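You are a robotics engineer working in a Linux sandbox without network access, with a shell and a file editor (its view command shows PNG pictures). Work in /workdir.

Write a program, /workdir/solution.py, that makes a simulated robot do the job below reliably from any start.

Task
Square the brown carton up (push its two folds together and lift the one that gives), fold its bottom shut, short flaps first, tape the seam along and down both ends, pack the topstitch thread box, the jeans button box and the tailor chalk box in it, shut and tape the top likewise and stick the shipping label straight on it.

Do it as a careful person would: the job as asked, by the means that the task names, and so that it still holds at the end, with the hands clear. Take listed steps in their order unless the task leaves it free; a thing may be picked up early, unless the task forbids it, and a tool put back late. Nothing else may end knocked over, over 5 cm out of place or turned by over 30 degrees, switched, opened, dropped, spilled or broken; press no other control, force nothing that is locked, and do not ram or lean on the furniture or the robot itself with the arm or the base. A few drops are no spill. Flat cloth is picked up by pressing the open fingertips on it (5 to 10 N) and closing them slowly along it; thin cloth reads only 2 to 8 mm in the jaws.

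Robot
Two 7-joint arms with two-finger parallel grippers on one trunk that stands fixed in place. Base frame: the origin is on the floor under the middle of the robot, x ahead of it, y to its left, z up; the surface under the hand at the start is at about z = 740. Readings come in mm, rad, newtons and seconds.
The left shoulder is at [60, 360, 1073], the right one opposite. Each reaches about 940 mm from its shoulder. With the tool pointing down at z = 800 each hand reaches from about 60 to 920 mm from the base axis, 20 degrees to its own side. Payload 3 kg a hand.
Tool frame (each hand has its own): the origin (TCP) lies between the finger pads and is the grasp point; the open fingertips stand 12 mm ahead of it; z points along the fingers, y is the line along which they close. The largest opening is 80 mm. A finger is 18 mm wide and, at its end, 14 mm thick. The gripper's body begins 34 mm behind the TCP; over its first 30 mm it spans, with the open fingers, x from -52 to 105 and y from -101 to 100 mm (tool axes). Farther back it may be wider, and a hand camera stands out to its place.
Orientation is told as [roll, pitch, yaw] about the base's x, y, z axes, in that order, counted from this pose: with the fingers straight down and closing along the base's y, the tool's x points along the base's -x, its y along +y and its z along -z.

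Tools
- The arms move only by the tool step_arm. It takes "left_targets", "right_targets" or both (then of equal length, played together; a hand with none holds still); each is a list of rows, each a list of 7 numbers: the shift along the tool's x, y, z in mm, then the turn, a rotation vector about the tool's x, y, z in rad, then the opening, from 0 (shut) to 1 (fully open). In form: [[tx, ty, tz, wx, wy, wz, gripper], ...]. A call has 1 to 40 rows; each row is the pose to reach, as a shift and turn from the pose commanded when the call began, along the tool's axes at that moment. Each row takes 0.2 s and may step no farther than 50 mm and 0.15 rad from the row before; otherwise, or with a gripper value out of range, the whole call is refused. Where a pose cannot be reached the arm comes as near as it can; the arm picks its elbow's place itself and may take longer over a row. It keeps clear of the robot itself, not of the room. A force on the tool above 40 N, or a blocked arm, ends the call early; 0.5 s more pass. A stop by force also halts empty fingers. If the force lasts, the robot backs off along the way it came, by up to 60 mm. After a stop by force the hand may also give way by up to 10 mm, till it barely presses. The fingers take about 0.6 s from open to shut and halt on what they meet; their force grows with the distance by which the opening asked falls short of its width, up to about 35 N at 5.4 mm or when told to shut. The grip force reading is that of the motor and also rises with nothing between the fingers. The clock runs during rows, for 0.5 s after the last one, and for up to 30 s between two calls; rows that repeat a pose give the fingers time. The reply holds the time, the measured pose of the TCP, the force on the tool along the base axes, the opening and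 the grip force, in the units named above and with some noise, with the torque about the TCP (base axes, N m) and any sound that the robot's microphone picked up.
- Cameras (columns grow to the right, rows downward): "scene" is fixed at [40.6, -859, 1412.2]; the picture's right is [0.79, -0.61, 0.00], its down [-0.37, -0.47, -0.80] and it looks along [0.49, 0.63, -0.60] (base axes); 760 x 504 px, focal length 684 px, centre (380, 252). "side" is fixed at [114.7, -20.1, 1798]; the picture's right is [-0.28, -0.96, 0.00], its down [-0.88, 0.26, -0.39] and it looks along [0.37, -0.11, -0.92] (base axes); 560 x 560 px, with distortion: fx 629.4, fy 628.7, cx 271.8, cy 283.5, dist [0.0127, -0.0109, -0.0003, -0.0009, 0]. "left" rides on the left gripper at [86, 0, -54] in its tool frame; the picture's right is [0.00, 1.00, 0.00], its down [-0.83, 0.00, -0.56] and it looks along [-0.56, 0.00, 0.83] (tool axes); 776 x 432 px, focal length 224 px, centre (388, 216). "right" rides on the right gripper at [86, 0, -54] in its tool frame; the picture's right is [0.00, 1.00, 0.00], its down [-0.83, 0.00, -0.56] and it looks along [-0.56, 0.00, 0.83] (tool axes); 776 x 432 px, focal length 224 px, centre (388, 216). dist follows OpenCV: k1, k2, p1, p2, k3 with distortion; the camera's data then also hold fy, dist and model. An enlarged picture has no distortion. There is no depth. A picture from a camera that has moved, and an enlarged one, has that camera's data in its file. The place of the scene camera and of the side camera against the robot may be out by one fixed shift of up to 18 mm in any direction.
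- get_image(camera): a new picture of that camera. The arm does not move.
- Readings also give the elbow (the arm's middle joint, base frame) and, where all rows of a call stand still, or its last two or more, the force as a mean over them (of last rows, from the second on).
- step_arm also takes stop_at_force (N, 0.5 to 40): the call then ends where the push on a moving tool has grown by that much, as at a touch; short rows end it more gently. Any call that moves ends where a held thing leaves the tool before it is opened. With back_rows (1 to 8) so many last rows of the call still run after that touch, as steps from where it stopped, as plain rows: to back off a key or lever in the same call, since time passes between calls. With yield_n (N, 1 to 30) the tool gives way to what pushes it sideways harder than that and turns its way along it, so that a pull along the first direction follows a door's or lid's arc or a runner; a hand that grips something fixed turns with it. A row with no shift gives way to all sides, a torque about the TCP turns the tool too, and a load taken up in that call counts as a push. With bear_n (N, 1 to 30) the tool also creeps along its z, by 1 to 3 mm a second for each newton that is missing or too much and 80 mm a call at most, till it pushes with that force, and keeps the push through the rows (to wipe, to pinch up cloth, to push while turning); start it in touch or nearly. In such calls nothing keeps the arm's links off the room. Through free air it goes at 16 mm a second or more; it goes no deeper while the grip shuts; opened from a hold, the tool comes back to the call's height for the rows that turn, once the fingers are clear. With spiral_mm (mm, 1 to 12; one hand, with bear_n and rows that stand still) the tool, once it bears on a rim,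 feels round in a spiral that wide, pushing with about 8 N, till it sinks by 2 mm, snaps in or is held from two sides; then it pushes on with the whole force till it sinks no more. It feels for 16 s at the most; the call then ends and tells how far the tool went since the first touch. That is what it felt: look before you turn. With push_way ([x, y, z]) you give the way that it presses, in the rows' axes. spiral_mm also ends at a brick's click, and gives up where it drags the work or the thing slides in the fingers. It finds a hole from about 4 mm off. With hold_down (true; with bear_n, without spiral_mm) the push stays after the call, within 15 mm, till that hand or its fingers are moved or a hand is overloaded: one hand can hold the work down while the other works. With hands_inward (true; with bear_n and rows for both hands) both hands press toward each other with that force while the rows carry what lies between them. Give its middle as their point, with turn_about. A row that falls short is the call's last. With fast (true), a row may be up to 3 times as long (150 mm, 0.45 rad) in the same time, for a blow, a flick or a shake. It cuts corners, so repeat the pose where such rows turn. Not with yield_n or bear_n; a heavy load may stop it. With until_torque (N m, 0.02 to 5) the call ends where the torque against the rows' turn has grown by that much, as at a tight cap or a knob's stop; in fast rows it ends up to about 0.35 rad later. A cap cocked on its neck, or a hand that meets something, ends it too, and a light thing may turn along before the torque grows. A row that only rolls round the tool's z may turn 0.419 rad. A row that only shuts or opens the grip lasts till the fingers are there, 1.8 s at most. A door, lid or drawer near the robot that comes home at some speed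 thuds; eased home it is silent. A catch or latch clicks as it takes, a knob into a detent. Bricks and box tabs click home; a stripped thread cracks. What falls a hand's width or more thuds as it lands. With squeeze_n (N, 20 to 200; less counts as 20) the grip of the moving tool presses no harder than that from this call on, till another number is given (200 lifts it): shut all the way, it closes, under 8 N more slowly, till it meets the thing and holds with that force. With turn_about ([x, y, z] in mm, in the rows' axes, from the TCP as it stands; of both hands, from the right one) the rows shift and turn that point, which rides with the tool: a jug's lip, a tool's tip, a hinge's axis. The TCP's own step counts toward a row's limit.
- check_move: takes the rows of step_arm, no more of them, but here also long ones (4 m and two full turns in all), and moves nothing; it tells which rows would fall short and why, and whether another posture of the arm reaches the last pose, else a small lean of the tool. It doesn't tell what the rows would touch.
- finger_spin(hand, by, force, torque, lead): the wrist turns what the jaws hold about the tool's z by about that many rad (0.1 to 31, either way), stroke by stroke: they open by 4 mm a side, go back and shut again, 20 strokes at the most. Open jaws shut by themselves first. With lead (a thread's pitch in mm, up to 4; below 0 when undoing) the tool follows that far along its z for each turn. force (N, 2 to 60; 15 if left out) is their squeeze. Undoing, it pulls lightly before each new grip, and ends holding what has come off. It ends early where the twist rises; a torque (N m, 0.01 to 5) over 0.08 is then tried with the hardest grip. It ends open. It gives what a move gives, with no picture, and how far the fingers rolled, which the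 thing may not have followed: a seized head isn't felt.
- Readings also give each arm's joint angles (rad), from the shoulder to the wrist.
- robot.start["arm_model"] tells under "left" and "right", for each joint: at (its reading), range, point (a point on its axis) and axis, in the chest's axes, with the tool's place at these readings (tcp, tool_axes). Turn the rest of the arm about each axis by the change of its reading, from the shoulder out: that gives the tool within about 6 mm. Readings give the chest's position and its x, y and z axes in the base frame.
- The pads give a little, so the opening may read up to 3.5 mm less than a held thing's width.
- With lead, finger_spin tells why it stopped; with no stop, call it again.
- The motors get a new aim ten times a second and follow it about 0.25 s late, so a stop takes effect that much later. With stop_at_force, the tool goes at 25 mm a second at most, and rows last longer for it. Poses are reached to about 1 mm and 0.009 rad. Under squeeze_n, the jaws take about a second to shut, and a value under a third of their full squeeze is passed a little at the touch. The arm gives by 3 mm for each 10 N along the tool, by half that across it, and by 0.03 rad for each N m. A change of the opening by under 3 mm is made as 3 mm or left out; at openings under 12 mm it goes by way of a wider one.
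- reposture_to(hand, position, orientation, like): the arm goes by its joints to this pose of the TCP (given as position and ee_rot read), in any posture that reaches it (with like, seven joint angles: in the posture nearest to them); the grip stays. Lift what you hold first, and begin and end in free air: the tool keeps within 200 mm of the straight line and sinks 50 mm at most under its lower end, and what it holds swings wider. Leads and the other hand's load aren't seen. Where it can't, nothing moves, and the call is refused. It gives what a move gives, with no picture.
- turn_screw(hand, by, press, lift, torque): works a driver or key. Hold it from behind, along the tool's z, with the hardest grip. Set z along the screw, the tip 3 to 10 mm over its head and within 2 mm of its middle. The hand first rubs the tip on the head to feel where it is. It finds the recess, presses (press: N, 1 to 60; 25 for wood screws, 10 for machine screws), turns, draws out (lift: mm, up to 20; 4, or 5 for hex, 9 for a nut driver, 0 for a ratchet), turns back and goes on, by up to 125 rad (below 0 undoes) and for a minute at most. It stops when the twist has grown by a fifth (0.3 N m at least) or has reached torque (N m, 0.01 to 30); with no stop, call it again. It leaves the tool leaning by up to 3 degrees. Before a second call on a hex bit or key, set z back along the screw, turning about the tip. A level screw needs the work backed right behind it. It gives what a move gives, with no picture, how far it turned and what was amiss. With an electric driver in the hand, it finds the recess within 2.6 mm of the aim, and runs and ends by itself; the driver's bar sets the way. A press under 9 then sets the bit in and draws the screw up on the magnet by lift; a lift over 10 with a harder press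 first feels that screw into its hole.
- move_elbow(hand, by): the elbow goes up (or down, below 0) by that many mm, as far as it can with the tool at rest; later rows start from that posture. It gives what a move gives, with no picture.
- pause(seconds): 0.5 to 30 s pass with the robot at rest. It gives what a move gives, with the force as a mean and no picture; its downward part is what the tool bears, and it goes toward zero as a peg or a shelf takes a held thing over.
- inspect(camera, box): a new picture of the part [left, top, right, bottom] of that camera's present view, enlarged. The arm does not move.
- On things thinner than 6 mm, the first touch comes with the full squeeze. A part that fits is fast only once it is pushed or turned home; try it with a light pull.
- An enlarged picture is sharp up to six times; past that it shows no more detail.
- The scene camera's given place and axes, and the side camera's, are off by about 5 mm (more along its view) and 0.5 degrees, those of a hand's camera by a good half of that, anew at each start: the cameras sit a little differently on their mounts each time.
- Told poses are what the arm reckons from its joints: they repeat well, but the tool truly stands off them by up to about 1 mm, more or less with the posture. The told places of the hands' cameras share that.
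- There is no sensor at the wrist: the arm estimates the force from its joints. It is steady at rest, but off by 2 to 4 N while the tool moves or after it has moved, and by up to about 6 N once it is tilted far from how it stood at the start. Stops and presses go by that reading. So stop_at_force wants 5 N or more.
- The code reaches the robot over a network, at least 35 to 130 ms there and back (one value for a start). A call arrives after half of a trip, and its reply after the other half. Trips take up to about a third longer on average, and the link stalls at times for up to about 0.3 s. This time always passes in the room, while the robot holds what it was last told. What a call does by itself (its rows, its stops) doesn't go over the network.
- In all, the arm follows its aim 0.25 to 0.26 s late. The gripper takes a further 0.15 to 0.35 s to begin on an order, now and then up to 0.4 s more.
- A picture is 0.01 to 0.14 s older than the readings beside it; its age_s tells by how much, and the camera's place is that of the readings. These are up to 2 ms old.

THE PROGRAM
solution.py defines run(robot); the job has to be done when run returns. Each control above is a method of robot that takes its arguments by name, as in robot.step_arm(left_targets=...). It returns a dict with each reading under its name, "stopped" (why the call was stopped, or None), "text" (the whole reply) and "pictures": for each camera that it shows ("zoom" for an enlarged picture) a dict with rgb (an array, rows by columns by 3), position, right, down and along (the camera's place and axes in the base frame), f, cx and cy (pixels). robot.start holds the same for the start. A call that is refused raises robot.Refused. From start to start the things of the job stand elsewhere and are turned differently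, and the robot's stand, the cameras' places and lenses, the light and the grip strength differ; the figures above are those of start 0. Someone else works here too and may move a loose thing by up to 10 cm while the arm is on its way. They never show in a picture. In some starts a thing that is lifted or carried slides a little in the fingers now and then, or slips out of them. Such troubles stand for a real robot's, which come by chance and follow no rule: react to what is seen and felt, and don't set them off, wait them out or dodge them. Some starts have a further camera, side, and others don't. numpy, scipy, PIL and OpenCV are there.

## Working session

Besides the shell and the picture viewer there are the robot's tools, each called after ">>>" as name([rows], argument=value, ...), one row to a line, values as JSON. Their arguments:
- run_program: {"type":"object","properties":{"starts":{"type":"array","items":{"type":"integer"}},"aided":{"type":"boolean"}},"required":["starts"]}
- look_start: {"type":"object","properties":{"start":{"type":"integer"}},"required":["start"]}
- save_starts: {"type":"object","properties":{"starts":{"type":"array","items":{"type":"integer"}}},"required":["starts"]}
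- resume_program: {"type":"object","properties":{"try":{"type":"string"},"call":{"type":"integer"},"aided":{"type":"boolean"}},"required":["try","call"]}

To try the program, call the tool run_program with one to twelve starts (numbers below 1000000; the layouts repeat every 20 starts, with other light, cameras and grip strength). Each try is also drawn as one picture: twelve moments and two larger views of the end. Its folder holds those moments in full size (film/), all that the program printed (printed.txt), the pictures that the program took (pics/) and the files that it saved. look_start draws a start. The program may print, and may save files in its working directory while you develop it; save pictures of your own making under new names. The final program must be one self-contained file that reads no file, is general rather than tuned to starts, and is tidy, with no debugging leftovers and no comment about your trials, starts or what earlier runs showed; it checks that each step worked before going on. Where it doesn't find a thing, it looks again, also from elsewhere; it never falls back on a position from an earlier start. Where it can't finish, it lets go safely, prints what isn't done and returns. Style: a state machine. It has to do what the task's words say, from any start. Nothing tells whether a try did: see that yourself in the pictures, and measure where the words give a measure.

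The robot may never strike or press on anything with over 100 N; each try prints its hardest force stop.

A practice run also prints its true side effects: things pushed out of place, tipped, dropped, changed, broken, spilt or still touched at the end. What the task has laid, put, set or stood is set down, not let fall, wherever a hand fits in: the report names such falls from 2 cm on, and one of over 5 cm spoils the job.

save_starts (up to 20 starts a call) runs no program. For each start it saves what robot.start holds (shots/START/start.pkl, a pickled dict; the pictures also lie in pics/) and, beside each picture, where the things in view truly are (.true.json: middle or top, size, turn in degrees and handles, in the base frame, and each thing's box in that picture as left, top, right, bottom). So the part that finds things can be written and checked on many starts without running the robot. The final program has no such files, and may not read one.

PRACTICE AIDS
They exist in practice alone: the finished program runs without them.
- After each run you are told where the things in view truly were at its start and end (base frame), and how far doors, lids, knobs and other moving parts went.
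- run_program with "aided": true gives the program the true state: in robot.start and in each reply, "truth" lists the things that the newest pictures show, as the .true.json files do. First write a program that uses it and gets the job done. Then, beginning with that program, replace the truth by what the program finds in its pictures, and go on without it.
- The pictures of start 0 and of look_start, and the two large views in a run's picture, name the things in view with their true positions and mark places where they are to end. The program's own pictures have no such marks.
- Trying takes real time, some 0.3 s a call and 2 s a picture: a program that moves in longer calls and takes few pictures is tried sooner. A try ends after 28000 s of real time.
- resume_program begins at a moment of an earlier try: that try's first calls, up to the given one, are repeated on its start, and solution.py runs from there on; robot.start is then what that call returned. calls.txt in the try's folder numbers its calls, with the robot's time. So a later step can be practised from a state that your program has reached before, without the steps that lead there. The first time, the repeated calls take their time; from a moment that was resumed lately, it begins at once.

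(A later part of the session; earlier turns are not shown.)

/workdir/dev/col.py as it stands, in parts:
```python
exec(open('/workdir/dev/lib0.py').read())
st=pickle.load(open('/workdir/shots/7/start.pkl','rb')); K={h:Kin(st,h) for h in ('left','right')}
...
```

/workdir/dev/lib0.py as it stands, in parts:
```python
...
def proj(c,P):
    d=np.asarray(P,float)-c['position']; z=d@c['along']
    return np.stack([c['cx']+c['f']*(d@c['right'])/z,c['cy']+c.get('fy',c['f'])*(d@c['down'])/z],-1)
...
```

View /workdir/v/a.png

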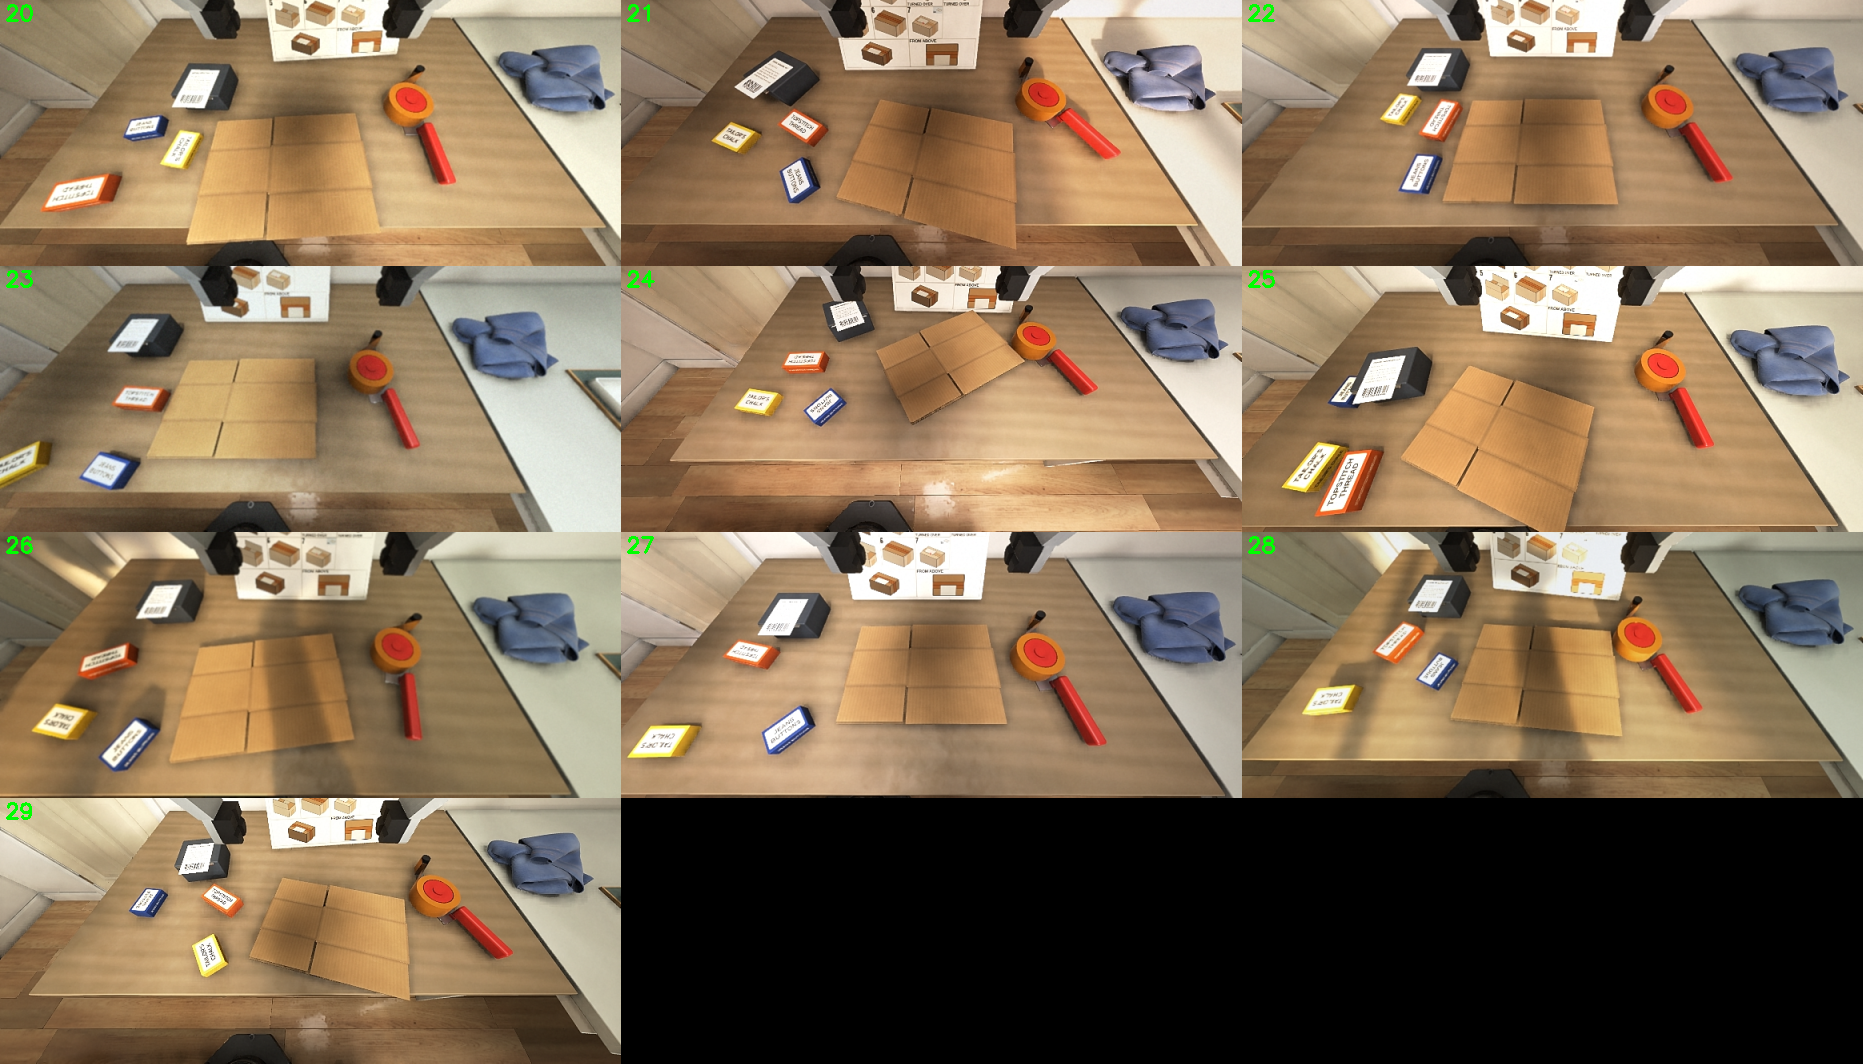

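>>> run_program(starts=[30,31,32,33,34,35,36,37,38,39], aided=true)

```text
start 30: the program ran to its end; ended at 13 s after 14 calls; force stops 0; side effects: none; picture: runs/052_start30/film.png
truly, at the start (base frame, mm): brown carton middle [500.0, -113.0, 742.0], turned -85.0 degrees; topstitch thread box middle [535.0, 148.0, 757.0], turned 100.0 degrees; brown carton inside top [456.0, -117.0, 818.0], turned -85.0 degrees; jeans button box middle [437.0, 76.0, 755.0], turned 135.0 degrees; tailor chalk box middle [547.0, 288.0, 752.0], turned 53.0 degrees; shipping label middle [645.0, 224.0, 815.0], turned -88.0 degrees; label feeder middle [671.0, 225.0, 777.0], turned -88.0 degrees; brown carton back wall middle [513.0, -263.0, 751.0], turned to 178.0 degrees (shut 90.0, open 0.0); brown carton back bottom flap middle [424.0, -270.0, 751.0], turned to 0.0 degrees (shut 90.0, open 0.0); brown carton right wall middle [516.0, -298.0, 744.0], turned to 2.0 degrees (shut 90.0, open 0.0); brown carton back top flap middle [601.0, -255.0, 751.0], turned to 0.0 degrees (shut 90.0, open 0.0); brown carton right bottom flap middle [431.0, -305.0, 744.0], turned to -0.0 degrees (shut 90.0, open 0.0); brown carton right top flap middle [600.0, -291.0, 744.0], turned to -0.0 degrees (shut 90.0, open 0.0); brown carton left wall middle [498.0, -78.0, 748.0], turned to 2.0 degrees (shut 90.0, open 0.0); brown carton front bottom flap middle [412.0, -121.0, 742.0], turned to 0.0 degrees (shut 90.0, open 0.0); brown carton left bottom flap middle [413.0, -85.0, 748.0], turned to 0.0 degrees (shut 90.0, open 0.0)
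truly, at the end (base frame, mm): brown carton middle [500.0, -113.0, 742.0], turned -85.0 degrees; topstitch thread box middle [535.0, 148.0, 757.0], turned 100.0 degrees; brown carton inside top [456.0, -117.0, 818.0], turned -85.0 degrees; jeans button box middle [437.0, 76.0, 755.0], turned 135.0 degrees; tailor chalk box middle [547.0, 288.0, 752.0], turned 53.0 degrees; shipping label middle [645.0, 224.0, 815.0], turned -88.0 degrees; brown carton left bottom flap middle [413.0, -85.0, 748.0], turned to 0.0 degrees (shut 90.0, open 0.0); brown carton left wall middle [498.0, -78.0, 748.0], turned to 2.0 degrees (shut 90.0, open 0.0); brown carton front bottom flap middle [412.0, -121.0, 742.0], turned to 0.0 degrees (shut 90.0, open 0.0); brown carton left top flap middle [582.0, -71.0, 748.0], turned to 0.0 degrees (shut 90.0, open 0.0); red tape gun middle [636.0, -509.0, 769.0], turned -16.0 degrees; brown carton front top flap middle [589.0, -106.0, 742.0], turned to 0.0 degrees (shut 90.0, open 0.0); label feeder middle [671.0, 225.0, 777.0], turned -88.0 degrees; brown carton right bottom flap middle [431.0, -305.0, 744.0], turned to -0.0 degrees (shut 90.0, open 0.0); brown carton right wall middle [516.0, -298.0, 744.0], turned to 2.0 degrees (shut 90.0, open 0.0); brown carton back bottom flap middle [424.0, -270.0, 751.0], turned to 0.0 degrees (shut 90.0, open 0.0)
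truly, parts that move: brown carton back wall turns from 90 (shut) to 0 (open) degrees: 178 at the start, 178 to 178 on the way, 178 at the end; brown carton back bottom flap turns from 90 (shut) to 0 (open) degrees: 0 at the start, 0 to 0 on the way, 0 at the end; brown carton right wall turns from 90 (shut) to 0 (open) degrees: 2 at the start, 2 to 2 on the way, 2 at the end; brown carton back top flap turns from 90 (shut) to 0 (open) degrees: 0 at the start, 0 to 0 on the way, 0 at the end; brown carton right bottom flap turns from 90 (shut) to 0 (open) degrees: -0 at the start, -0 to -0 on the way, -0 at the end; brown carton right top flap turns from 90 (shut) to 0 (open) degrees: -0 at the start, -0 to -0 on the way, -0 at the end; brown carton left wall turns from 90 (shut) to 0 (open) degrees: 2 at the start, 2 to 2 on the way, 2 at the end; brown carton front bottom flap turns from 90 (shut) to 0 (open) degrees: 0 at the start, 0 to 0 on the way, 0 at the end

start 31: the program ran to its end; ended at 15 s after 14 calls; force stops 0; side effects: none; picture: runs/052_start31/film.png
truly, at the start (base frame, mm): brown carton middle [439.0, -85.0, 742.0], turned 7.0 degrees; topstitch thread box middle [520.0, 358.0, 757.0], turned 53.0 degrees; brown carton inside top [444.0, -129.0, 818.0], turned 7.0 degrees; jeans button box middle [312.0, 310.0, 755.0], turned -33.0 degrees; tailor chalk box middle [402.0, 216.0, 752.0], turned -90.0 degrees; shipping label middle [605.0, 178.0, 815.0], turned -103.0 degrees; brown carton front bottom flap middle [450.0, -173.0, 742.0], turned to 0.0 degrees (shut 90.0, open 0.0); brown carton left bottom flap middle [414.0, -174.0, 748.0], turned to 0.0 degrees (shut 90.0, open 0.0); brown carton back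 bottom flap middle [598.0, -155.0, 751.0], turned to 0.0 degrees (shut 90.0, open 0.0); brown carton left wall middle [404.0, -89.0, 748.0], turned to 2.0 degrees (shut 90.0, open 0.0); brown carton back wall middle [588.0, -67.0, 751.0], turned to 178.0 degrees (shut 90.0, open 0.0); brown carton front top flap middle [428.0, 3.0, 742.0], turned to 0.0 degrees (shut 90.0, open 0.0); brown carton left top flap middle [394.0, -5.0, 748.0], turned to 0.0 degrees (shut 90.0, open 0.0); brown carton back top flap middle [577.0, 21.0, 751.0], turned to 0.0 degrees (shut 90.0, open 0.0); brown carton right top flap middle [612.0, 22.0, 744.0], turned to -0.0 degrees (shut 90.0, open 0.0); label feeder middle [631.0, 172.0, 777.0], turned -103.0 degrees
truly, at the end (base frame, mm): brown carton middle [439.0, -85.0, 742.0], turned 7.0 degrees; topstitch thread box middle [520.0, 358.0, 757.0], turned 53.0 degrees; brown carton inside top [444.0, -129.0, 818.0], turned 7.0 degrees; jeans button box middle [312.0, 310.0, 755.0], turned -33.0 degrees; tailor chalk box middle [402.0, 216.0, 752.0], turned -90.0 degrees; shipping label middle [605.0, 178.0, 815.0], turned -103.0 degrees; red tape gun middle [530.0, -472.0, 769.0], turned 7.0 degrees; brown carton front bottom flap middle [450.0, -173.0, 742.0], turned to 0.0 degrees (shut 90.0, open 0.0); brown carton left bottom flap middle [414.0, -174.0, 748.0], turned to 0.0 degrees (shut 90.0, open 0.0); brown carton left top flap middle [394.0, -5.0, 748.0], turned to 0.0 degrees (shut 90.0, open 0.0); brown carton front top flap middle [428.0, 3.0, 742.0], turned to 0.0 degrees (shut 90.0, open 0.0); label feeder middle [631.0, 172.0, 777.0], turned -103.0 degrees; brown carton back bottom flap middle [598.0, -155.0,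 751.0], turned to 0.0 degrees (shut 90.0, open 0.0); brown carton right bottom flap middle [633.0, -147.0, 744.0], turned to -0.0 degrees (shut 90.0, open 0.0); brown carton back top flap middle [577.0, 21.0, 751.0], turned to 0.0 degrees (shut 90.0, open 0.0); brown carton left wall middle [404.0, -89.0, 748.0], turned to 2.0 degrees (shut 90.0, open 0.0)
truly, parts that move: brown carton front bottom flap turns from 90 (shut) to 0 (open) degrees: 0 at the start, 0 to 0 on the way, 0 at the end; brown carton left bottom flap turns from 90 (shut) to 0 (open) degrees: 0 at the start, 0 to 0 on the way, 0 at the end; brown carton back bottom flap turns from 90 (shut) to 0 (open) degrees: 0 at the start, 0 to 0 on the way, 0 at the end; brown carton left wall turns from 90 (shut) to 0 (open) degrees: 2 at the start, 2 to 2 on the way, 2 at the end; brown carton back wall turns from 90 (shut) to 0 (open) degrees: 178 at the start, 178 to 178 on the way, 178 at the end; brown carton front top flap turns from 90 (shut) to 0 (open) degrees: 0 at the start, 0 to 0 on the way, 0 at the end; brown carton left top flap turns from 90 (shut) to 0 (open) degrees: 0 at the start, 0 to 0 on the way, 0 at the end; brown carton back top flap turns from 90 (shut) to 0 (open) degrees: 0 at the start, 0 to 0 on the way, 0 at the end

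start 32: the program ran to its end; ended at 19 s after 14 calls; force stops 0; side effects: none; picture: runs/052_start32/film.png
truly, at the start (base frame, mm): brown carton middle [450.0, -178.0, 742.0], turned -75.0 degrees; topstitch thread box middle [414.0, 174.0, 757.0], turned 166.0 degrees; brown carton inside top [407.0, -189.0, 818.0], turned -75.0 degrees; jeans button box middle [483.0, 67.0, 755.0], turned 170.0 degrees; tailor chalk box middle [375.0, 71.0, 752.0], turned -152.0 degrees; shipping label middle [603.0, 90.0, 815.0], turned -94.0 degrees; brown carton back wall middle [488.0, -323.0, 751.0], turned to 178.0 degrees (shut 90.0, open 0.0); brown carton back top flap middle [574.0, -300.0, 751.0], turned to 0.0 degrees (shut 90.0, open 0.0); brown carton front top flap middle [536.0, -155.0, 742.0], turned to 0.0 degrees (shut 90.0, open 0.0); brown carton left top flap middle [523.0, -122.0, 748.0], turned to 0.0 degrees (shut 90.0, open 0.0); brown carton left wall middle [441.0, -144.0, 748.0], turned to 2.0 degrees (shut 90.0, open 0.0); brown carton right top flap middle [579.0, -335.0, 744.0], turned to -0.0 degrees (shut 90.0, open 0.0); brown carton right wall middle [497.0, -357.0, 744.0], turned to 2.0 degrees (shut 90.0, open 0.0); label feeder middle [629.0, 89.0, 777.0], turned -94.0 degrees; brown carton back bottom flap middle [403.0, -345.0, 751.0], turned to 0.0 degrees (shut 90.0, open 0.0); brown carton front bottom flap middle [364.0, -201.0, 742.0], turned to 0.0 degrees (shut 90.0, open 0.0)
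truly, at the end (base frame, mm): brown carton middle [450.0, -178.0, 742.0], turned -75.0 degrees; topstitch thread box middle [414.0, 174.0, 757.0], turned 166.0 degrees; brown carton inside top [407.0, -189.0, 818.0], turned -75.0 degrees; jeans button box middle [483.0, 67.0, 755.0], turned 170.0 degrees; tailor chalk box middle [375.0, 71.0, 752.0], turned -152.0 degrees; shipping label middle [603.0, 90.0, 815.0], turned -94.0 degrees; red tape gun middle [521.0, -518.0, 769.0], turned 14.0 degrees; label feeder middle [629.0, 89.0, 777.0], turned -94.0 degrees; brown carton left top flap middle [523.0, -122.0, 748.0], turned to 0.0 degrees (shut 90.0, open 0.0); brown carton left wall middle [441.0, -144.0, 748.0], turned to 2.0 degrees (shut 90.0, open 0.0); brown carton front top flap middle [536.0, -155.0, 742.0], turned to 0.0 degrees (shut 90.0, open 0.0); brown carton right bottom flap middle [415.0, -378.0, 744.0], turned to -0.0 degrees (shut 90.0, open 0.0); brown carton right wall middle [497.0, -357.0, 744.0], turned to 2.0 degrees (shut 90.0, open 0.0); brown carton back bottom flap middle [403.0, -345.0, 751.0], turned to 0.0 degrees (shut 90.0, open 0.0); brown carton left bottom flap middle [359.0, -166.0, 748.0], turned to 0.0 degrees (shut 90.0, open 0.0); brown carton back wall middle [488.0, -323.0, 751.0], turned to 178.0 degrees (shut 90.0, open 0.0)
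truly, parts that move: brown carton back wall turns from 90 (shut) to 0 (open) degrees: 178 at the start, 178 to 178 on the way, 178 at the end; brown carton back top flap turns from 90 (shut) to 0 (open) degrees: 0 at the start, 0 to 0 on the way, 0 at the end; brown carton front top flap turns from 90 (shut) to 0 (open) degrees: 0 at the start, 0 to 0 on the way, 0 at the end; brown carton left top flap turns from 90 (shut) to 0 (open) degrees: 0 at the start, 0 to 0 on the way, 0 at the end; brown carton left wall turns from 90 (shut) to 0 (open) degrees: 2 at the start, 2 to 2 on the way, 2 at the end; brown carton right top flap turns from 90 (shut) to 0 (open) degrees: -0 at the start, -0 to -0 on the way, -0 at the end; brown carton right wall turns from 90 (shut) to 0 (open) degrees: 2 at the start, 2 to 2 on the way, 2 at the end; brown carton back bottom flap turns from 90 (shut) to 0 (open) degrees: 0 at the start, 0 to 0 on the way, 0 at the end

start 33: the program ran to its end; ended at 14 s after 14 calls; force stops 0; side effects: none; picture: runs/052_start33/film.png
truly, at the start (base frame, mm): brown carton middle [456.0, -199.0, 742.0], turned -86.0 degrees; topstitch thread box middle [449.0, 210.0, 757.0], turned 68.0 degrees; brown carton inside top [411.0, -202.0, 818.0], turned -86.0 degrees; jeans button box middle [384.0, -18.0, 755.0], turned -118.0 degrees; tailor chalk box middle [501.0, 2.0, 752.0], turned -92.0 degrees; shipping label middle [619.0, 83.0, 815.0], turned -72.0 degrees; label feeder middle [644.0, 91.0, 777.0], turned -72.0 degrees; brown carton back wall middle [466.0, -348.0, 751.0], turned to 178.0 degrees (shut 90.0, open 0.0); brown carton back top flap middle [554.0, -343.0, 751.0], turned to 0.0 degrees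 (shut 90.0, open 0.0); brown carton right wall middle [468.0, -384.0, 744.0], turned to 2.0 degrees (shut 90.0, open 0.0); brown carton right top flap middle [553.0, -378.0, 744.0], turned to -0.0 degrees (shut 90.0, open 0.0); brown carton back bottom flap middle [377.0, -354.0, 751.0], turned to 0.0 degrees (shut 90.0, open 0.0); brown carton front top flap middle [545.0, -193.0, 742.0], turned to 0.0 degrees (shut 90.0, open 0.0); brown carton right bottom flap middle [383.0, -389.0, 744.0], turned to -0.0 degrees (shut 90.0, open 0.0); brown carton left wall middle [454.0, -164.0, 748.0], turned to 2.0 degrees (shut 90.0, open 0.0); brown carton left top flap middle [538.0, -158.0, 748.0], turned to 0.0 degrees (shut 90.0, open 0.0)
truly, at the end (base frame, mm): brown carton middle [456.0, -199.0, 742.0], turned -86.0 degrees; topstitch thread box middle [449.0, 210.0, 757.0], turned 68.0 degrees; brown carton inside top [411.0, -202.0, 818.0], turned -86.0 degrees; jeans button box middle [384.0, -18.0, 755.0], turned -118.0 degrees; tailor chalk box middle [501.0, 2.0, 752.0], turned -92.0 degrees; shipping label middle [619.0, 83.0, 815.0], turned -72.0 degrees; red tape gun middle [573.0, -549.0, 769.0], turned 17.0 degrees; brown carton left bottom flap middle [369.0, -169.0, 748.0], turned to 0.0 degrees (shut 90.0, open 0.0); brown carton left wall middle [454.0, -164.0, 748.0], turned to 2.0 degrees (shut 90.0, open 0.0); brown carton front bottom flap middle [367.0, -205.0, 742.0], turned to 0.0 degrees (shut 90.0, open 0.0); brown carton left top flap middle [538.0, -158.0, 748.0], turned to 0.0 degrees (shut 90.0, open 0.0); brown carton right wall middle [468.0, -384.0, 744.0], turned to 2.0 degrees (shut 90.0, open 0.0); brown carton right bottom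 flap middle [383.0, -389.0, 744.0], turned to -0.0 degrees (shut 90.0, open 0.0); brown carton front top flap middle [545.0, -193.0, 742.0], turned to 0.0 degrees (shut 90.0, open 0.0); brown carton right top flap middle [553.0, -378.0, 744.0], turned to -0.0 degrees (shut 90.0, open 0.0); brown carton back wall middle [466.0, -348.0, 751.0], turned to 178.0 degrees (shut 90.0, open 0.0)
truly, parts that move: brown carton back wall turns from 90 (shut) to 0 (open) degrees: 178 at the start, 178 to 178 on the way, 178 at the end; brown carton back top flap turns from 90 (shut) to 0 (open) degrees: 0 at the start, 0 to 0 on the way, 0 at the end; brown carton right wall turns from 90 (shut) to 0 (open) degrees: 2 at the start, 2 to 2 on the way, 2 at the end; brown carton right top flap turns from 90 (shut) to 0 (open) degrees: -0 at the start, -0 to -0 on the way, -0 at the end; brown carton back bottom flap turns from 90 (shut) to 0 (open) degrees: 0 at the start, 0 to 0 on the way, 0 at the end; brown carton front top flap turns from 90 (shut) to 0 (open) degrees: 0 at the start, 0 to 0 on the way, 0 at the end; brown carton right bottom flap turns from 90 (shut) to 0 (open) degrees: -0 at the start, -0 to -0 on the way, -0 at the end; brown carton left wall turns from 90 (shut) to 0 (open) degrees: 2 at the start, 2 to 2 on the way, 2 at the end

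start 34: the program ran to its end; ended at 14 s after 14 calls; force stops 0; side effects: none; picture: runs/052_start34/film.png
truly, at the start (base frame, mm): brown carton middle [561.0, -190.0, 742.0], turned -69.0 degrees; topstitch thread box middle [540.0, 276.0, 757.0], turned 171.0 degrees; brown carton inside top [519.0, -206.0, 818.0], turned -69.0 degrees; jeans button box middle [565.0, 9.0, 755.0], turned 25.0 degrees; tailor chalk box middle [595.0, 120.0, 752.0], turned -63.0 degrees; shipping label middle [806.0, 13.0, 815.0], turned -99.0 degrees; brown carton front bottom flap middle [478.0, -222.0, 742.0], turned to 0.0 degrees (shut 90.0, open 0.0); brown carton left bottom flap middle [469.0, -188.0, 748.0], turned to 0.0 degrees (shut 90.0, open 0.0); brown carton back bottom flap middle [531.0, -362.0, 751.0], turned to 0.0 degrees (shut 90.0, open 0.0); brown carton left wall middle [549.0, -158.0, 748.0], turned to 2.0 degrees (shut 90.0, open 0.0); brown carton back wall middle [614.0, -331.0, 751.0], turned to 178.0 degrees (shut 90.0, open 0.0); brown carton right bottom flap middle [547.0, -393.0, 744.0], turned to -0.0 degrees (shut 90.0, open 0.0); brown carton right wall middle [627.0, -364.0, 744.0], turned to 2.0 degrees (shut 90.0, open 0.0); brown carton front top flap middle [644.0, -159.0, 742.0], turned to 0.0 degrees (shut 90.0, open 0.0); brown carton left top flap middle [628.0, -127.0, 748.0], turned to 0.0 degrees (shut 90.0, open 0.0); brown carton back top flap middle [697.0, -299.0, 751.0], turned to 0.0 degrees (shut 90.0, open 0.0)
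truly, at the end (base frame, mm): brown carton middle [561.0, -190.0, 742.0], turned -69.0 degrees; topstitch thread box middle [540.0, 276.0, 757.0], turned 171.0 degrees; brown carton inside top [519.0, -206.0, 818.0], turned -69.0 degrees; jeans button box middle [565.0, 9.0, 755.0], turned 25.0 degrees; tailor chalk box middle [595.0, 120.0, 752.0], turned -63.0 degrees; shipping label middle [806.0, 13.0, 815.0], turned -99.0 degrees; brown carton left top flap middle [628.0, -127.0, 748.0], turned to 0.0 degrees (shut 90.0, open 0.0); brown carton left wall middle [549.0, -158.0, 748.0], turned to 2.0 degrees (shut 90.0, open 0.0); brown carton front top flap middle [644.0, -159.0, 742.0], turned to 0.0 degrees (shut 90.0, open 0.0); brown carton left bottom flap middle [469.0, -188.0, 748.0], turned to 0.0 degrees (shut 90.0, open 0.0); brown carton right bottom flap middle [547.0, -393.0, 744.0], turned to -0.0 degrees (shut 90.0, open 0.0); label feeder middle [832.0, 9.0, 777.0], turned -99.0 degrees; brown carton front bottom flap middle [478.0, -222.0, 742.0], turned to 0.0 degrees (shut 90.0, open 0.0); brown carton back bottom flap middle [531.0, -362.0, 751.0], turned to 0.0 degrees (shut 90.0, open 0.0); red tape gun middle [684.0, -535.0, 769.0], turned 5.0 degrees; brown carton back wall middle [614.0, -331.0, 751.0], turned to 178.0 degrees (shut 90.0, open 0.0)
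truly, parts that move: brown carton front bottom flap turns from 90 (shut) to 0 (open) degrees: 0 at the start, 0 to 0 on the way, 0 at the end; brown carton left bottom flap turns from 90 (shut) to 0 (open) degrees: 0 at the start, 0 to 0 on the way, 0 at the end; brown carton back bottom flap turns from 90 (shut) to 0 (open) degrees: 0 at the start, 0 to 0 on the way, 0 at the end; brown carton left wall turns from 90 (shut) to 0 (open) degrees: 2 at the start, 2 to 2 on the way, 2 at the end; brown carton back wall turns from 90 (shut) to 0 (open) degrees: 178 at the start, 178 to 178 on the way, 178 at the end; brown carton right bottom flap turns from 90 (shut) to 0 (open) degrees: -0 at the start, -0 to -0 on the way, -0 at the end; brown carton right wall turns from 90 (shut) to 0 (open) degrees: 2 at the start, 2 to 2 on the way, 2 at the end; brown carton front top flap turns from 90 (shut) to 0 (open) degrees: 0 at the start, 0 to 0 on the way, 0 at the end

start 35: the program ran to its end; ended at 19 s after 14 calls; force stops 0; side effects: none; picture: runs/052_start35/film.png
truly, at the start (base frame, mm): brown carton middle [400.0, -143.0, 742.0], turned -80.0 degrees; topstitch thread box middle [429.0, 66.0, 757.0], turned -109.0 degrees; brown carton inside top [356.0, -151.0, 818.0], turned -80.0 degrees; jeans button box middle [625.0, 154.0, 755.0], turned 99.0 degrees; tailor chalk box middle [430.0, 232.0, 752.0], turned -172.0 degrees; shipping label middle [633.0, 3.0, 815.0], turned -61.0 degrees; brown carton back wall middle [426.0, -291.0, 751.0], turned to 178.0 degrees (shut 90.0, open 0.0); brown carton back top flap middle [514.0, -275.0, 751.0], turned to 0.0 degrees (shut 90.0, open 0.0); brown carton right wall middle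 [432.0, -326.0, 744.0], turned to 2.0 degrees (shut 90.0, open 0.0); brown carton back bottom flap middle [339.0, -307.0, 751.0], turned to 0.0 degrees (shut 90.0, open 0.0); brown carton right bottom flap middle [349.0, -341.0, 744.0], turned to -0.0 degrees (shut 90.0, open 0.0); brown carton front top flap middle [487.0, -128.0, 742.0], turned to 0.0 degrees (shut 90.0, open 0.0); brown carton left wall middle [394.0, -109.0, 748.0], turned to 2.0 degrees (shut 90.0, open 0.0); brown carton left top flap middle [477.0, -94.0, 748.0], turned to 0.0 degrees (shut 90.0, open 0.0); brown carton front bottom flap middle [312.0, -159.0, 742.0], turned to 0.0 degrees (shut 90.0, open 0.0); brown carton left bottom flap middle [310.0, -124.0, 748.0], turned to 0.0 degrees (shut 90.0, open 0.0)
truly, at the end (base frame, mm): brown carton middle [400.0, -143.0, 742.0], turned -80.0 degrees; topstitch thread box middle [429.0, 66.0, 757.0], turned -109.0 degrees; brown carton inside top [356.0, -151.0, 818.0], turned -80.0 degrees; jeans button box middle [625.0, 154.0, 755.0], turned 99.0 degrees; tailor chalk box middle [430.0, 232.0, 752.0], turned -172.0 degrees; shipping label middle [633.0, 3.0, 815.0], turned -61.0 degrees; label feeder middle [656.0, 16.0, 777.0], turned -61.0 degrees; red tape gun middle [609.0, -601.0, 769.0], turned 13.0 degrees; brown carton right wall middle [432.0, -326.0, 744.0], turned to 2.0 degrees (shut 90.0, open 0.0); brown carton right bottom flap middle [349.0, -341.0, 744.0], turned to -0.0 degrees (shut 90.0, open 0.0); brown carton left top flap middle [477.0, -94.0, 748.0], turned to 0.0 degrees (shut 90.0, open 0.0); brown carton right top flap middle [516.0, -311.0, 744.0], turned to -0.0 degrees (shut 90.0, open 0.0); brown carton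 back wall middle [426.0, -291.0, 751.0], turned to 178.0 degrees (shut 90.0, open 0.0); brown carton front top flap middle [487.0, -128.0, 742.0], turned to 0.0 degrees (shut 90.0, open 0.0); brown carton back bottom flap middle [339.0, -307.0, 751.0], turned to 0.0 degrees (shut 90.0, open 0.0); brown carton back top flap middle [514.0, -275.0, 751.0], turned to 0.0 degrees (shut 90.0, open 0.0)
truly, parts that move: brown carton back wall turns from 90 (shut) to 0 (open) degrees: 178 at the start, 178 to 178 on the way, 178 at the end; brown carton back top flap turns from 90 (shut) to 0 (open) degrees: 0 at the start, 0 to 0 on the way, 0 at the end; brown carton right wall turns from 90 (shut) to 0 (open) degrees: 2 at the start, 2 to 2 on the way, 2 at the end; brown carton back bottom flap turns from 90 (shut) to 0 (open) degrees: 0 at the start, 0 to 0 on the way, 0 at the end; brown carton right bottom flap turns from 90 (shut) to 0 (open) degrees: -0 at the start, -0 to -0 on the way, -0 at the end; brown carton front top flap turns from 90 (shut) to 0 (open) degrees: 0 at the start, 0 to 0 on the way, 0 at the end; brown carton left wall turns from 90 (shut) to 0 (open) degrees: 2 at the start, 2 to 2 on the way, 2 at the end; brown carton left top flap turns from 90 (shut) to 0 (open) degrees: 0 at the start, 0 to 0 on the way, 0 at the end

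start 36: the program ran to its end; ended at 18 s after 14 calls; force stops 0; side effects: none; picture: runs/052_start36/film.png
truly, at the start (base frame, mm): brown carton middle [471.0, -160.0, 742.0], turned -63.0 degrees; topstitch thread box middle [575.0, 241.0, 757.0], turned 43.0 degrees; brown carton inside top [431.0, -181.0, 818.0], turned -63.0 degrees; jeans button box middle [406.0, 77.0, 755.0], turned -1.0 degrees; tailor chalk box middle [422.0, 252.0, 752.0], turned 95.0 degrees; shipping label middle [711.0, 111.0, 815.0], turned -84.0 degrees; brown carton back wall middle [538.0, -294.0, 751.0], turned to 178.0 degrees (shut 90.0, open 0.0); brown carton left wall middle [455.0, -129.0, 748.0], turned to 2.0 degrees (shut 90.0, open 0.0); brown carton back top flap middle [617.0, -254.0, 751.0], turned to 0.0 degrees (shut 90.0, open 0.0); brown carton back bottom flap middle [459.0, -334.0, 751.0], turned to 0.0 degrees (shut 90.0, open 0.0); brown carton right wall middle [554.0, -326.0, 744.0], turned to 2.0 degrees (shut 90.0, open 0.0); brown carton front top flap middle [550.0, -120.0, 742.0], turned to 0.0 degrees (shut 90.0, open 0.0); brown carton left top flap middle [531.0, -91.0, 748.0], turned to 0.0 degrees (shut 90.0, open 0.0); brown carton front bottom flap middle [391.0, -200.0, 742.0], turned to 0.0 degrees (shut 90.0, open 0.0); brown carton left bottom flap middle [379.0, -167.0, 748.0], turned to 0.0 degrees (shut 90.0, open 0.0); brown carton right top flap middle [630.0, -287.0, 744.0], turned to -0.0 degrees (shut 90.0, open 0.0)
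truly, at the end (base frame, mm): brown carton middle [471.0, -160.0, 742.0], turned -63.0 degrees; topstitch thread box middle [575.0, 241.0, 757.0], turned 43.0 degrees; brown carton inside top [431.0, -181.0, 818.0], turned -63.0 degrees; jeans button box middle [406.0, 77.0, 755.0], turned -1.0 degrees; tailor chalk box middle [422.0, 252.0, 752.0], turned 95.0 degrees; shipping label middle [711.0, 111.0, 815.0], turned -84.0 degrees; red tape gun middle [603.0, -482.0, 769.0], turned 21.0 degrees; brown carton left top flap middle [531.0, -91.0, 748.0], turned to 0.0 degrees (shut 90.0, open 0.0); brown carton left wall middle [455.0, -129.0, 748.0], turned to 2.0 degrees (shut 90.0, open 0.0); brown carton left bottom flap middle [379.0, -167.0, 748.0], turned to 0.0 degrees (shut 90.0, open 0.0); brown carton right bottom flap middle [478.0, -364.0, 744.0], turned to -0.0 degrees (shut 90.0, open 0.0); brown carton front top flap middle [550.0, -120.0, 742.0], turned to 0.0 degrees (shut 90.0, open 0.0); brown carton back bottom flap middle [459.0, -334.0, 751.0], turned to 0.0 degrees (shut 90.0, open 0.0); brown carton front bottom flap middle [391.0, -200.0, 742.0], turned to 0.0 degrees (shut 90.0, open 0.0); brown carton right wall middle [554.0, -326.0, 744.0], turned to 2.0 degrees (shut 90.0, open 0.0); brown carton back wall middle [538.0, -294.0, 751.0], turned to 178.0 degrees (shut 90.0, open 0.0)
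truly, parts that move: brown carton back wall turns from 90 (shut) to 0 (open) degrees: 178 at the start, 178 to 178 on the way, 178 at the end; brown carton left wall turns from 90 (shut) to 0 (open) degrees: 2 at the start, 2 to 2 on the way, 2 at the end; brown carton back top flap turns from 90 (shut) to 0 (open) degrees: 0 at the start, 0 to 0 on the way, 0 at the end; brown carton back bottom flap turns from 90 (shut) to 0 (open) degrees: 0 at the start, 0 to 0 on the way, 0 at the end; brown carton right wall turns from 90 (shut) to 0 (open) degrees: 2 at the start, 2 to 2 on the way, 2 at the end; brown carton front top flap turns from 90 (shut) to 0 (open) degrees: 0 at the start, 0 to 0 on the way, 0 at the end; brown carton left top flap turns from 90 (shut) to 0 (open) degrees: 0 at the start, 0 to 0 on the way, 0 at the end; brown carton front bottom flap turns from 90 (shut) to 0 (open) degrees: 0 at the start, 0 to 0 on the way, 0 at the end

start 37: the program crashed; ended at 2 s after 3 calls; force stops 0; side effects: none; picture: runs/052_start37/film.png
truly, at the start (base frame, mm): brown carton middle [506.0, -97.0, 742.0], turned -102.0 degrees; topstitch thread box middle [537.0, 105.0, 757.0], turned 3.0 degrees; brown carton inside top [463.0, -88.0, 818.0], turned -102.0 degrees; jeans button box middle [409.0, 221.0, 755.0], turned -33.0 degrees; tailor chalk box middle [349.0, 30.0, 752.0], turned -172.0 degrees; shipping label middle [662.0, 95.0, 815.0], turned -109.0 degrees; brown carton back wall middle [474.0, -244.0, 751.0], turned to 178.0 degrees (shut 90.0, open 0.0); brown carton back top flap middle [561.0, -263.0, 751.0], turned to 0.0 degrees (shut 90.0, open 0.0); brown carton right wall middle [466.0, -278.0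, 744.0], turned to 2.0 degrees (shut 90.0, open 0.0); brown carton right top flap middle [549.0, -296.0, 744.0], turned to -0.0 degrees (shut 90.0, open 0.0); brown carton back bottom flap middle [387.0, -225.0, 751.0], turned to 0.0 degrees (shut 90.0, open 0.0); brown carton right bottom flap middle [383.0, -260.0, 744.0], turned to -0.0 degrees (shut 90.0, open 0.0); brown carton front top flap middle [593.0, -117.0, 742.0], turned to 0.0 degrees (shut 90.0, open 0.0); brown carton left wall middle [514.0, -63.0, 748.0], turned to 2.0 degrees (shut 90.0, open 0.0); brown carton left top flap middle [597.0, -81.0, 748.0], turned to 0.0 degrees (shut 90.0, open 0.0); brown carton front bottom flap middle [420.0, -78.0, 742.0], turned to 0.0 degrees (shut 90.0, open 0.0)
truly, at the end (base frame, mm): topstitch thread box middle [537.0, 105.0, 757.0], turned 3.0 degrees; brown carton inside top [463.0, -88.0, 818.0], turned -102.0 degrees; jeans button box middle [409.0, 221.0, 755.0], turned -33.0 degrees; tailor chalk box middle [349.0, 30.0, 752.0], turned -172.0 degrees; shipping label middle [662.0, 95.0, 815.0], turned -109.0 degrees; brown carton back bottom flap middle [387.0, -225.0, 751.0], turned to 0.0 degrees (shut 90.0, open 0.0); brown carton right bottom flap middle [383.0, -260.0, 744.0], turned to -0.0 degrees (shut 90.0, open 0.0); brown carton back wall middle [474.0, -244.0, 751.0], turned to 178.0 degrees (shut 90.0, open 0.0); brown carton right wall middle [466.0, -278.0, 744.0], turned to 2.0 degrees (shut 90.0, open 0.0); brown carton back top flap middle [561.0, -263.0, 751.0], turned to 0.0 degrees (shut 90.0, open 0.0); brown carton right top flap middle [549.0, -296.0, 744.0], turned to -0.0 degrees (shut 90.0, open 0.0); brown carton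 front bottom flap middle [420.0, -78.0, 742.0], turned to 0.0 degrees (shut 90.0, open 0.0)
truly, parts that move: brown carton back wall turns from 90 (shut) to 0 (open) degrees: 178 at the start, 178 to 178 on the way, 178 at the end; brown carton back top flap turns from 90 (shut) to 0 (open) degrees: 0 at the start, 0 to 0 on the way, 0 at the end; brown carton right wall turns from 90 (shut) to 0 (open) degrees: 2 at the start, 2 to 2 on the way, 2 at the end; brown carton right top flap turns from 90 (shut) to 0 (open) degrees: -0 at the start, -0 to -0 on the way, -0 at the end; brown carton back bottom flap turns from 90 (shut) to 0 (open) degrees: 0 at the start, 0 to 0 on the way, 0 at the end; brown carton right bottom flap turns from 90 (shut) to 0 (open) degrees: -0 at the start, -0 to -0 on the way, -0 at the end; brown carton front top flap turns from 90 (shut) to 0 (open) degrees: 0 at the start, 0 to 0 on the way, 0 at the end; brown carton left wall turns from 90 (shut) to 0 (open) degrees: 2 at the start, 2 to 2 on the way, 2 at the end
Traceback (most recent call last):
  File "solution.py", line 219, in run
    try: _run(robot)
         ~~~~^^^^^^^
  File "solution.py", line 205, in run
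    c=TT['brown carton']; d=rot(Z,c['yaw'])@X; M=np.array(c['centre'])+d*75
      ~~^^^^^^^^^^^^^^^^
KeyError: 'brown carton'

start 38: the program ran to its end; ended at 13 s after 14 calls; force stops 0; side effects: none; picture: runs/052_start38/film.png
truly, at the start (base frame, mm): brown carton middle [346.0, -50.0, 742.0], turned -87.0 degrees; topstitch thread box middle [487.0, 326.0, 757.0], turned 90.0 degrees; brown carton inside top [301.0, -53.0, 818.0], turned -87.0 degrees; jeans button box middle [377.0, 271.0, 755.0], turned -122.0 degrees; tailor chalk box middle [394.0, 134.0, 752.0], turned 82.0 degrees; shipping label middle [596.0, 195.0, 815.0], turned -79.0 degrees; brown carton front top flap middle [435.0, -46.0, 742.0], turned to 0.0 degrees (shut 90.0, open 0.0); brown carton left top flap middle [429.0, -11.0, 748.0], turned to 0.0 degrees (shut 90.0, open 0.0); brown carton back top flap middle [442.0, -195.0, 751.0], turned to 0.0 degrees (shut 90.0, open 0.0); carton leaflet middle [733.0, -147.0, 873.0], turned -94.0 degrees; brown carton right top flap middle [440.0, -231.0, 744.0], turned to -0.0 degrees (shut 90.0, open 0.0); brown carton left wall middle [344.0, -15.0, 748.0], turned to 2.0 degrees (shut 90.0, open 0.0); brown carton back wall middle [354.0, -200.0, 751.0], turned to 178.0 degrees (shut 90.0, open 0.0); brown carton right wall middle [355.0, -235.0, 744.0], turned to 2.0 degrees (shut 90.0, open 0.0); label feeder middle [621.0, 200.0, 777.0], turned -79.0 degrees; brown carton left bottom flap middle [259.0, -20.0, 748.0], turned to 0.0 degrees (shut 90.0, open 0.0)
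truly, at the end (base frame, mm): brown carton middle [346.0, -50.0, 742.0], turned -87.0 degrees; topstitch thread box middle [487.0, 326.0, 757.0], turned 90.0 degrees; brown carton inside top [301.0, -53.0, 818.0], turned -87.0 degrees; jeans button box middle [377.0, 271.0, 755.0], turned -122.0 degrees; tailor chalk box middle [394.0, 134.0, 752.0], turned 82.0 degrees; shipping label middle [596.0, 195.0, 815.0], turned -79.0 degrees; red tape gun middle [514.0, -474.0, 769.0], turned 2.0 degrees; label feeder middle [621.0, 200.0, 777.0], turned -79.0 degrees; brown carton right top flap middle [440.0, -231.0, 744.0], turned to -0.0 degrees (shut 90.0, open 0.0); brown carton right wall middle [355.0, -235.0, 744.0], turned to 2.0 degrees (shut 90.0, open 0.0); brown carton back top flap middle [442.0, -195.0, 751.0], turned to 0.0 degrees (shut 90.0, open 0.0); brown carton left top flap middle [429.0, -11.0, 748.0], turned to 0.0 degrees (shut 90.0, open 0.0); brown carton left wall middle [344.0, -15.0, 748.0], turned to 2.0 degrees (shut 90.0, open 0.0); brown carton back wall middle [354.0, -200.0, 751.0], turned to 178.0 degrees (shut 90.0, open 0.0); brown carton left bottom flap middle [259.0, -20.0, 748.0], turned to 0.0 degrees (shut 90.0, open 0.0); brown carton right bottom flap middle [271.0, -239.0, 744.0], turned to -0.0 degrees (shut 90.0, open 0.0)
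truly, parts that move: brown carton front top flap turns from 90 (shut) to 0 (open) degrees: 0 at the start, 0 to 0 on the way, 0 at the end; brown carton left top flap turns from 90 (shut) to 0 (open) degrees: 0 at the start, 0 to 0 on the way, 0 at the end; brown carton back top flap turns from 90 (shut) to 0 (open) degrees: 0 at the start, 0 to 0 on the way, 0 at the end; brown carton right top flap turns from 90 (shut) to 0 (open) degrees: -0 at the start, -0 to -0 on the way, -0 at the end; brown carton left wall turns from 90 (shut) to 0 (open) degrees: 2 at the start, 2 to 2 on the way, 2 at the end; brown carton back wall turns from 90 (shut) to 0 (open) degrees: 178 at the start, 178 to 178 on the way, 178 at the end; brown carton right wall turns from 90 (shut) to 0 (open) degrees: 2 at the start, 2 to 2 on the way, 2 at the end; brown carton left bottom flap turns from 90 (shut) to 0 (open) degrees: 0 at the start, 0 to 0 on the way, 0 at the end

start 39: the program ran to its end; ended at 17 s after 15 calls; force stops 0; side effects: none; picture: runs/052_start39/film.png
truly, at the start (base frame, mm): brown carton middle [434.0, -261.0, 742.0], turned -71.0 degrees; topstitch thread box middle [506.0, 96.0, 757.0], turned 133.0 degrees; brown carton inside top [392.0, -276.0, 818.0], turned -71.0 degrees; jeans button box middle [509.0, -16.0, 755.0], turned 13.0 degrees; tailor chalk box middle [380.0, 49.0, 752.0], turned 167.0 degrees; shipping label middle [620.0, 108.0, 815.0], turned -94.0 degrees; brown carton back top flap middle [568.0, -373.0, 751.0], turned to 0.0 degrees (shut 90.0, open 0.0); brown carton back wall middle [484.0, -403.0, 751.0], turned to 178.0 degrees (shut 90.0, open 0.0); brown carton back bottom flap middle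 [400.0, -432.0, 751.0], turned to 0.0 degrees (shut 90.0, open 0.0); label feeder middle [646.0, 107.0, 777.0], turned -94.0 degrees; brown carton front top flap middle [518.0, -232.0, 742.0], turned to 0.0 degrees (shut 90.0, open 0.0); brown carton left top flap middle [502.0, -200.0, 748.0], turned to 0.0 degrees (shut 90.0, open 0.0); red tape gun middle [545.0, -649.0, 769.0], turned 26.0 degrees; brown carton left wall middle [422.0, -228.0, 748.0], turned to 2.0 degrees (shut 90.0, open 0.0); brown carton front bottom flap middle [350.0, -291.0, 742.0], turned to 0.0 degrees (shut 90.0, open 0.0); brown carton left bottom flap middle [342.0, -256.0, 748.0], turned to 0.0 degrees (shut 90.0, open 0.0)
truly, at the end (base frame, mm): brown carton middle [434.0, -261.0, 742.0], turned -71.0 degrees; topstitch thread box middle [506.0, 96.0, 757.0], turned 133.0 degrees; brown carton inside top [392.0, -276.0, 818.0], turned -71.0 degrees; jeans button box middle [509.0, -16.0, 755.0], turned 13.0 degrees; tailor chalk box middle [380.0, 49.0, 752.0], turned 167.0 degrees; shipping label middle [620.0, 108.0, 815.0], turned -94.0 degrees; red tape gun middle [545.0, -649.0, 769.0], turned 26.0 degrees; label feeder middle [646.0, 107.0, 777.0], turned -94.0 degrees; brown carton right bottom flap middle [415.0, -464.0, 744.0], turned to -0.0 degrees (shut 90.0, open 0.0); brown carton back bottom flap middle [400.0, -432.0, 751.0], turned to 0.0 degrees (shut 90.0, open 0.0); brown carton left top flap middle [502.0, -200.0, 748.0], turned to 0.0 degrees (shut 90.0, open 0.0); brown carton back wall middle [484.0, -403.0, 751.0], turned to 178.0 degrees (shut 90.0, open 0.0); brown carton front top flap middle [518.0, -232.0, 742.0], turned to 0.0 degrees (shut 90.0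, open 0.0); brown carton left wall middle [422.0, -228.0, 748.0], turned to 2.0 degrees (shut 90.0, open 0.0); brown carton back top flap middle [568.0, -373.0, 751.0], turned to 0.0 degrees (shut 90.0, open 0.0); brown carton left bottom flap middle [342.0, -256.0, 748.0], turned to 0.0 degrees (shut 90.0, open 0.0)
truly, parts that move: brown carton back top flap turns from 90 (shut) to 0 (open) degrees: 0 at the start, 0 to 0 on the way, 0 at the end; brown carton back wall turns from 90 (shut) to 0 (open) degrees: 178 at the start, 178 to 178 on the way, 178 at the end; brown carton back bottom flap turns from 90 (shut) to 0 (open) degrees: 0 at the start, 0 to 0 on the way, 0 at the end; brown carton front top flap turns from 90 (shut) to 0 (open) degrees: 0 at the start, 0 to 0 on the way, 0 at the end; brown carton left top flap turns from 90 (shut) to 0 (open) degrees: 0 at the start, 0 to 0 on the way, 0 at the end; brown carton left wall turns from 90 (shut) to 0 (open) degrees: 2 at the start, 2 to 2 on the way, 2 at the end; brown carton front bottom flap turns from 90 (shut) to 0 (open) degrees: 0 at the start, 0 to 0 on the way, 0 at the end; brown carton left bottom flap turns from 90 (shut) to 0 (open) degrees: 0 at the start, 0 to 0 on the way, 0 at the end
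```

```bash
cd /workdir; for s in 30 31 32 33 34 35 36 38 39; do cp runs/052_start$s/data.pkl data/s$s.pkl; done
cat > dev/ortho.py <<'E'
exec(open('/workdir/dev/lib0.py').read())
def ortho(c,x0,x1,y0,y1,z,res):
    xs=np.arange(x1,x0,-res); ys=np.arange(y1,y0,-res); P=np.stack([*np.meshgrid(xs,ys,indexing='ij'),np.full((len(xs),len(ys)),z)],-1)
    uv=proj(c,P).astype('float32'); return cv2.remap(c['rgb'],uv[...,0],uv[...,1],cv2.INTER_LINEAR)
if __name__=='__main__':
  ims=[]
  for s in range(20,40):
    try: d=pickle.load(open(f'/workdir/data/s{s}.pkl','rb'))
    except: ims.append(ims[0]*0); continue
    r=3.2; im=ortho(d['R'],180,980,-980,480,740,r)[:,:,::-1].copy()
    px=lambda x,y:(int((480-y)/r),int((980-x)/r))
    cv2.rectangle(im,px(360,-90),px(610,-460),(0,255,0),1)
    cv2.circle(im,px(490,-272),int(140/r),(255,0,0),1)
    for y in (-800,-600,0): cv2.line(im,px(180,y),px(200,y),(0,255,0),2)
    for x in (300,700): cv2.line(im,px(x,-980),px(x,-950),(0,255,0),2)
    cv2.putText(im,str(s),(5,20),0,0.7,(0,255,0),2); ims.append(im)
  cv2.imwrite('/workdir/v/a.png',np.vstack([np.hstack(ims[i:i+4]) for i in range(0,20,4)]))
E
python3 dev/ortho.py
```

```text
(no output)
```

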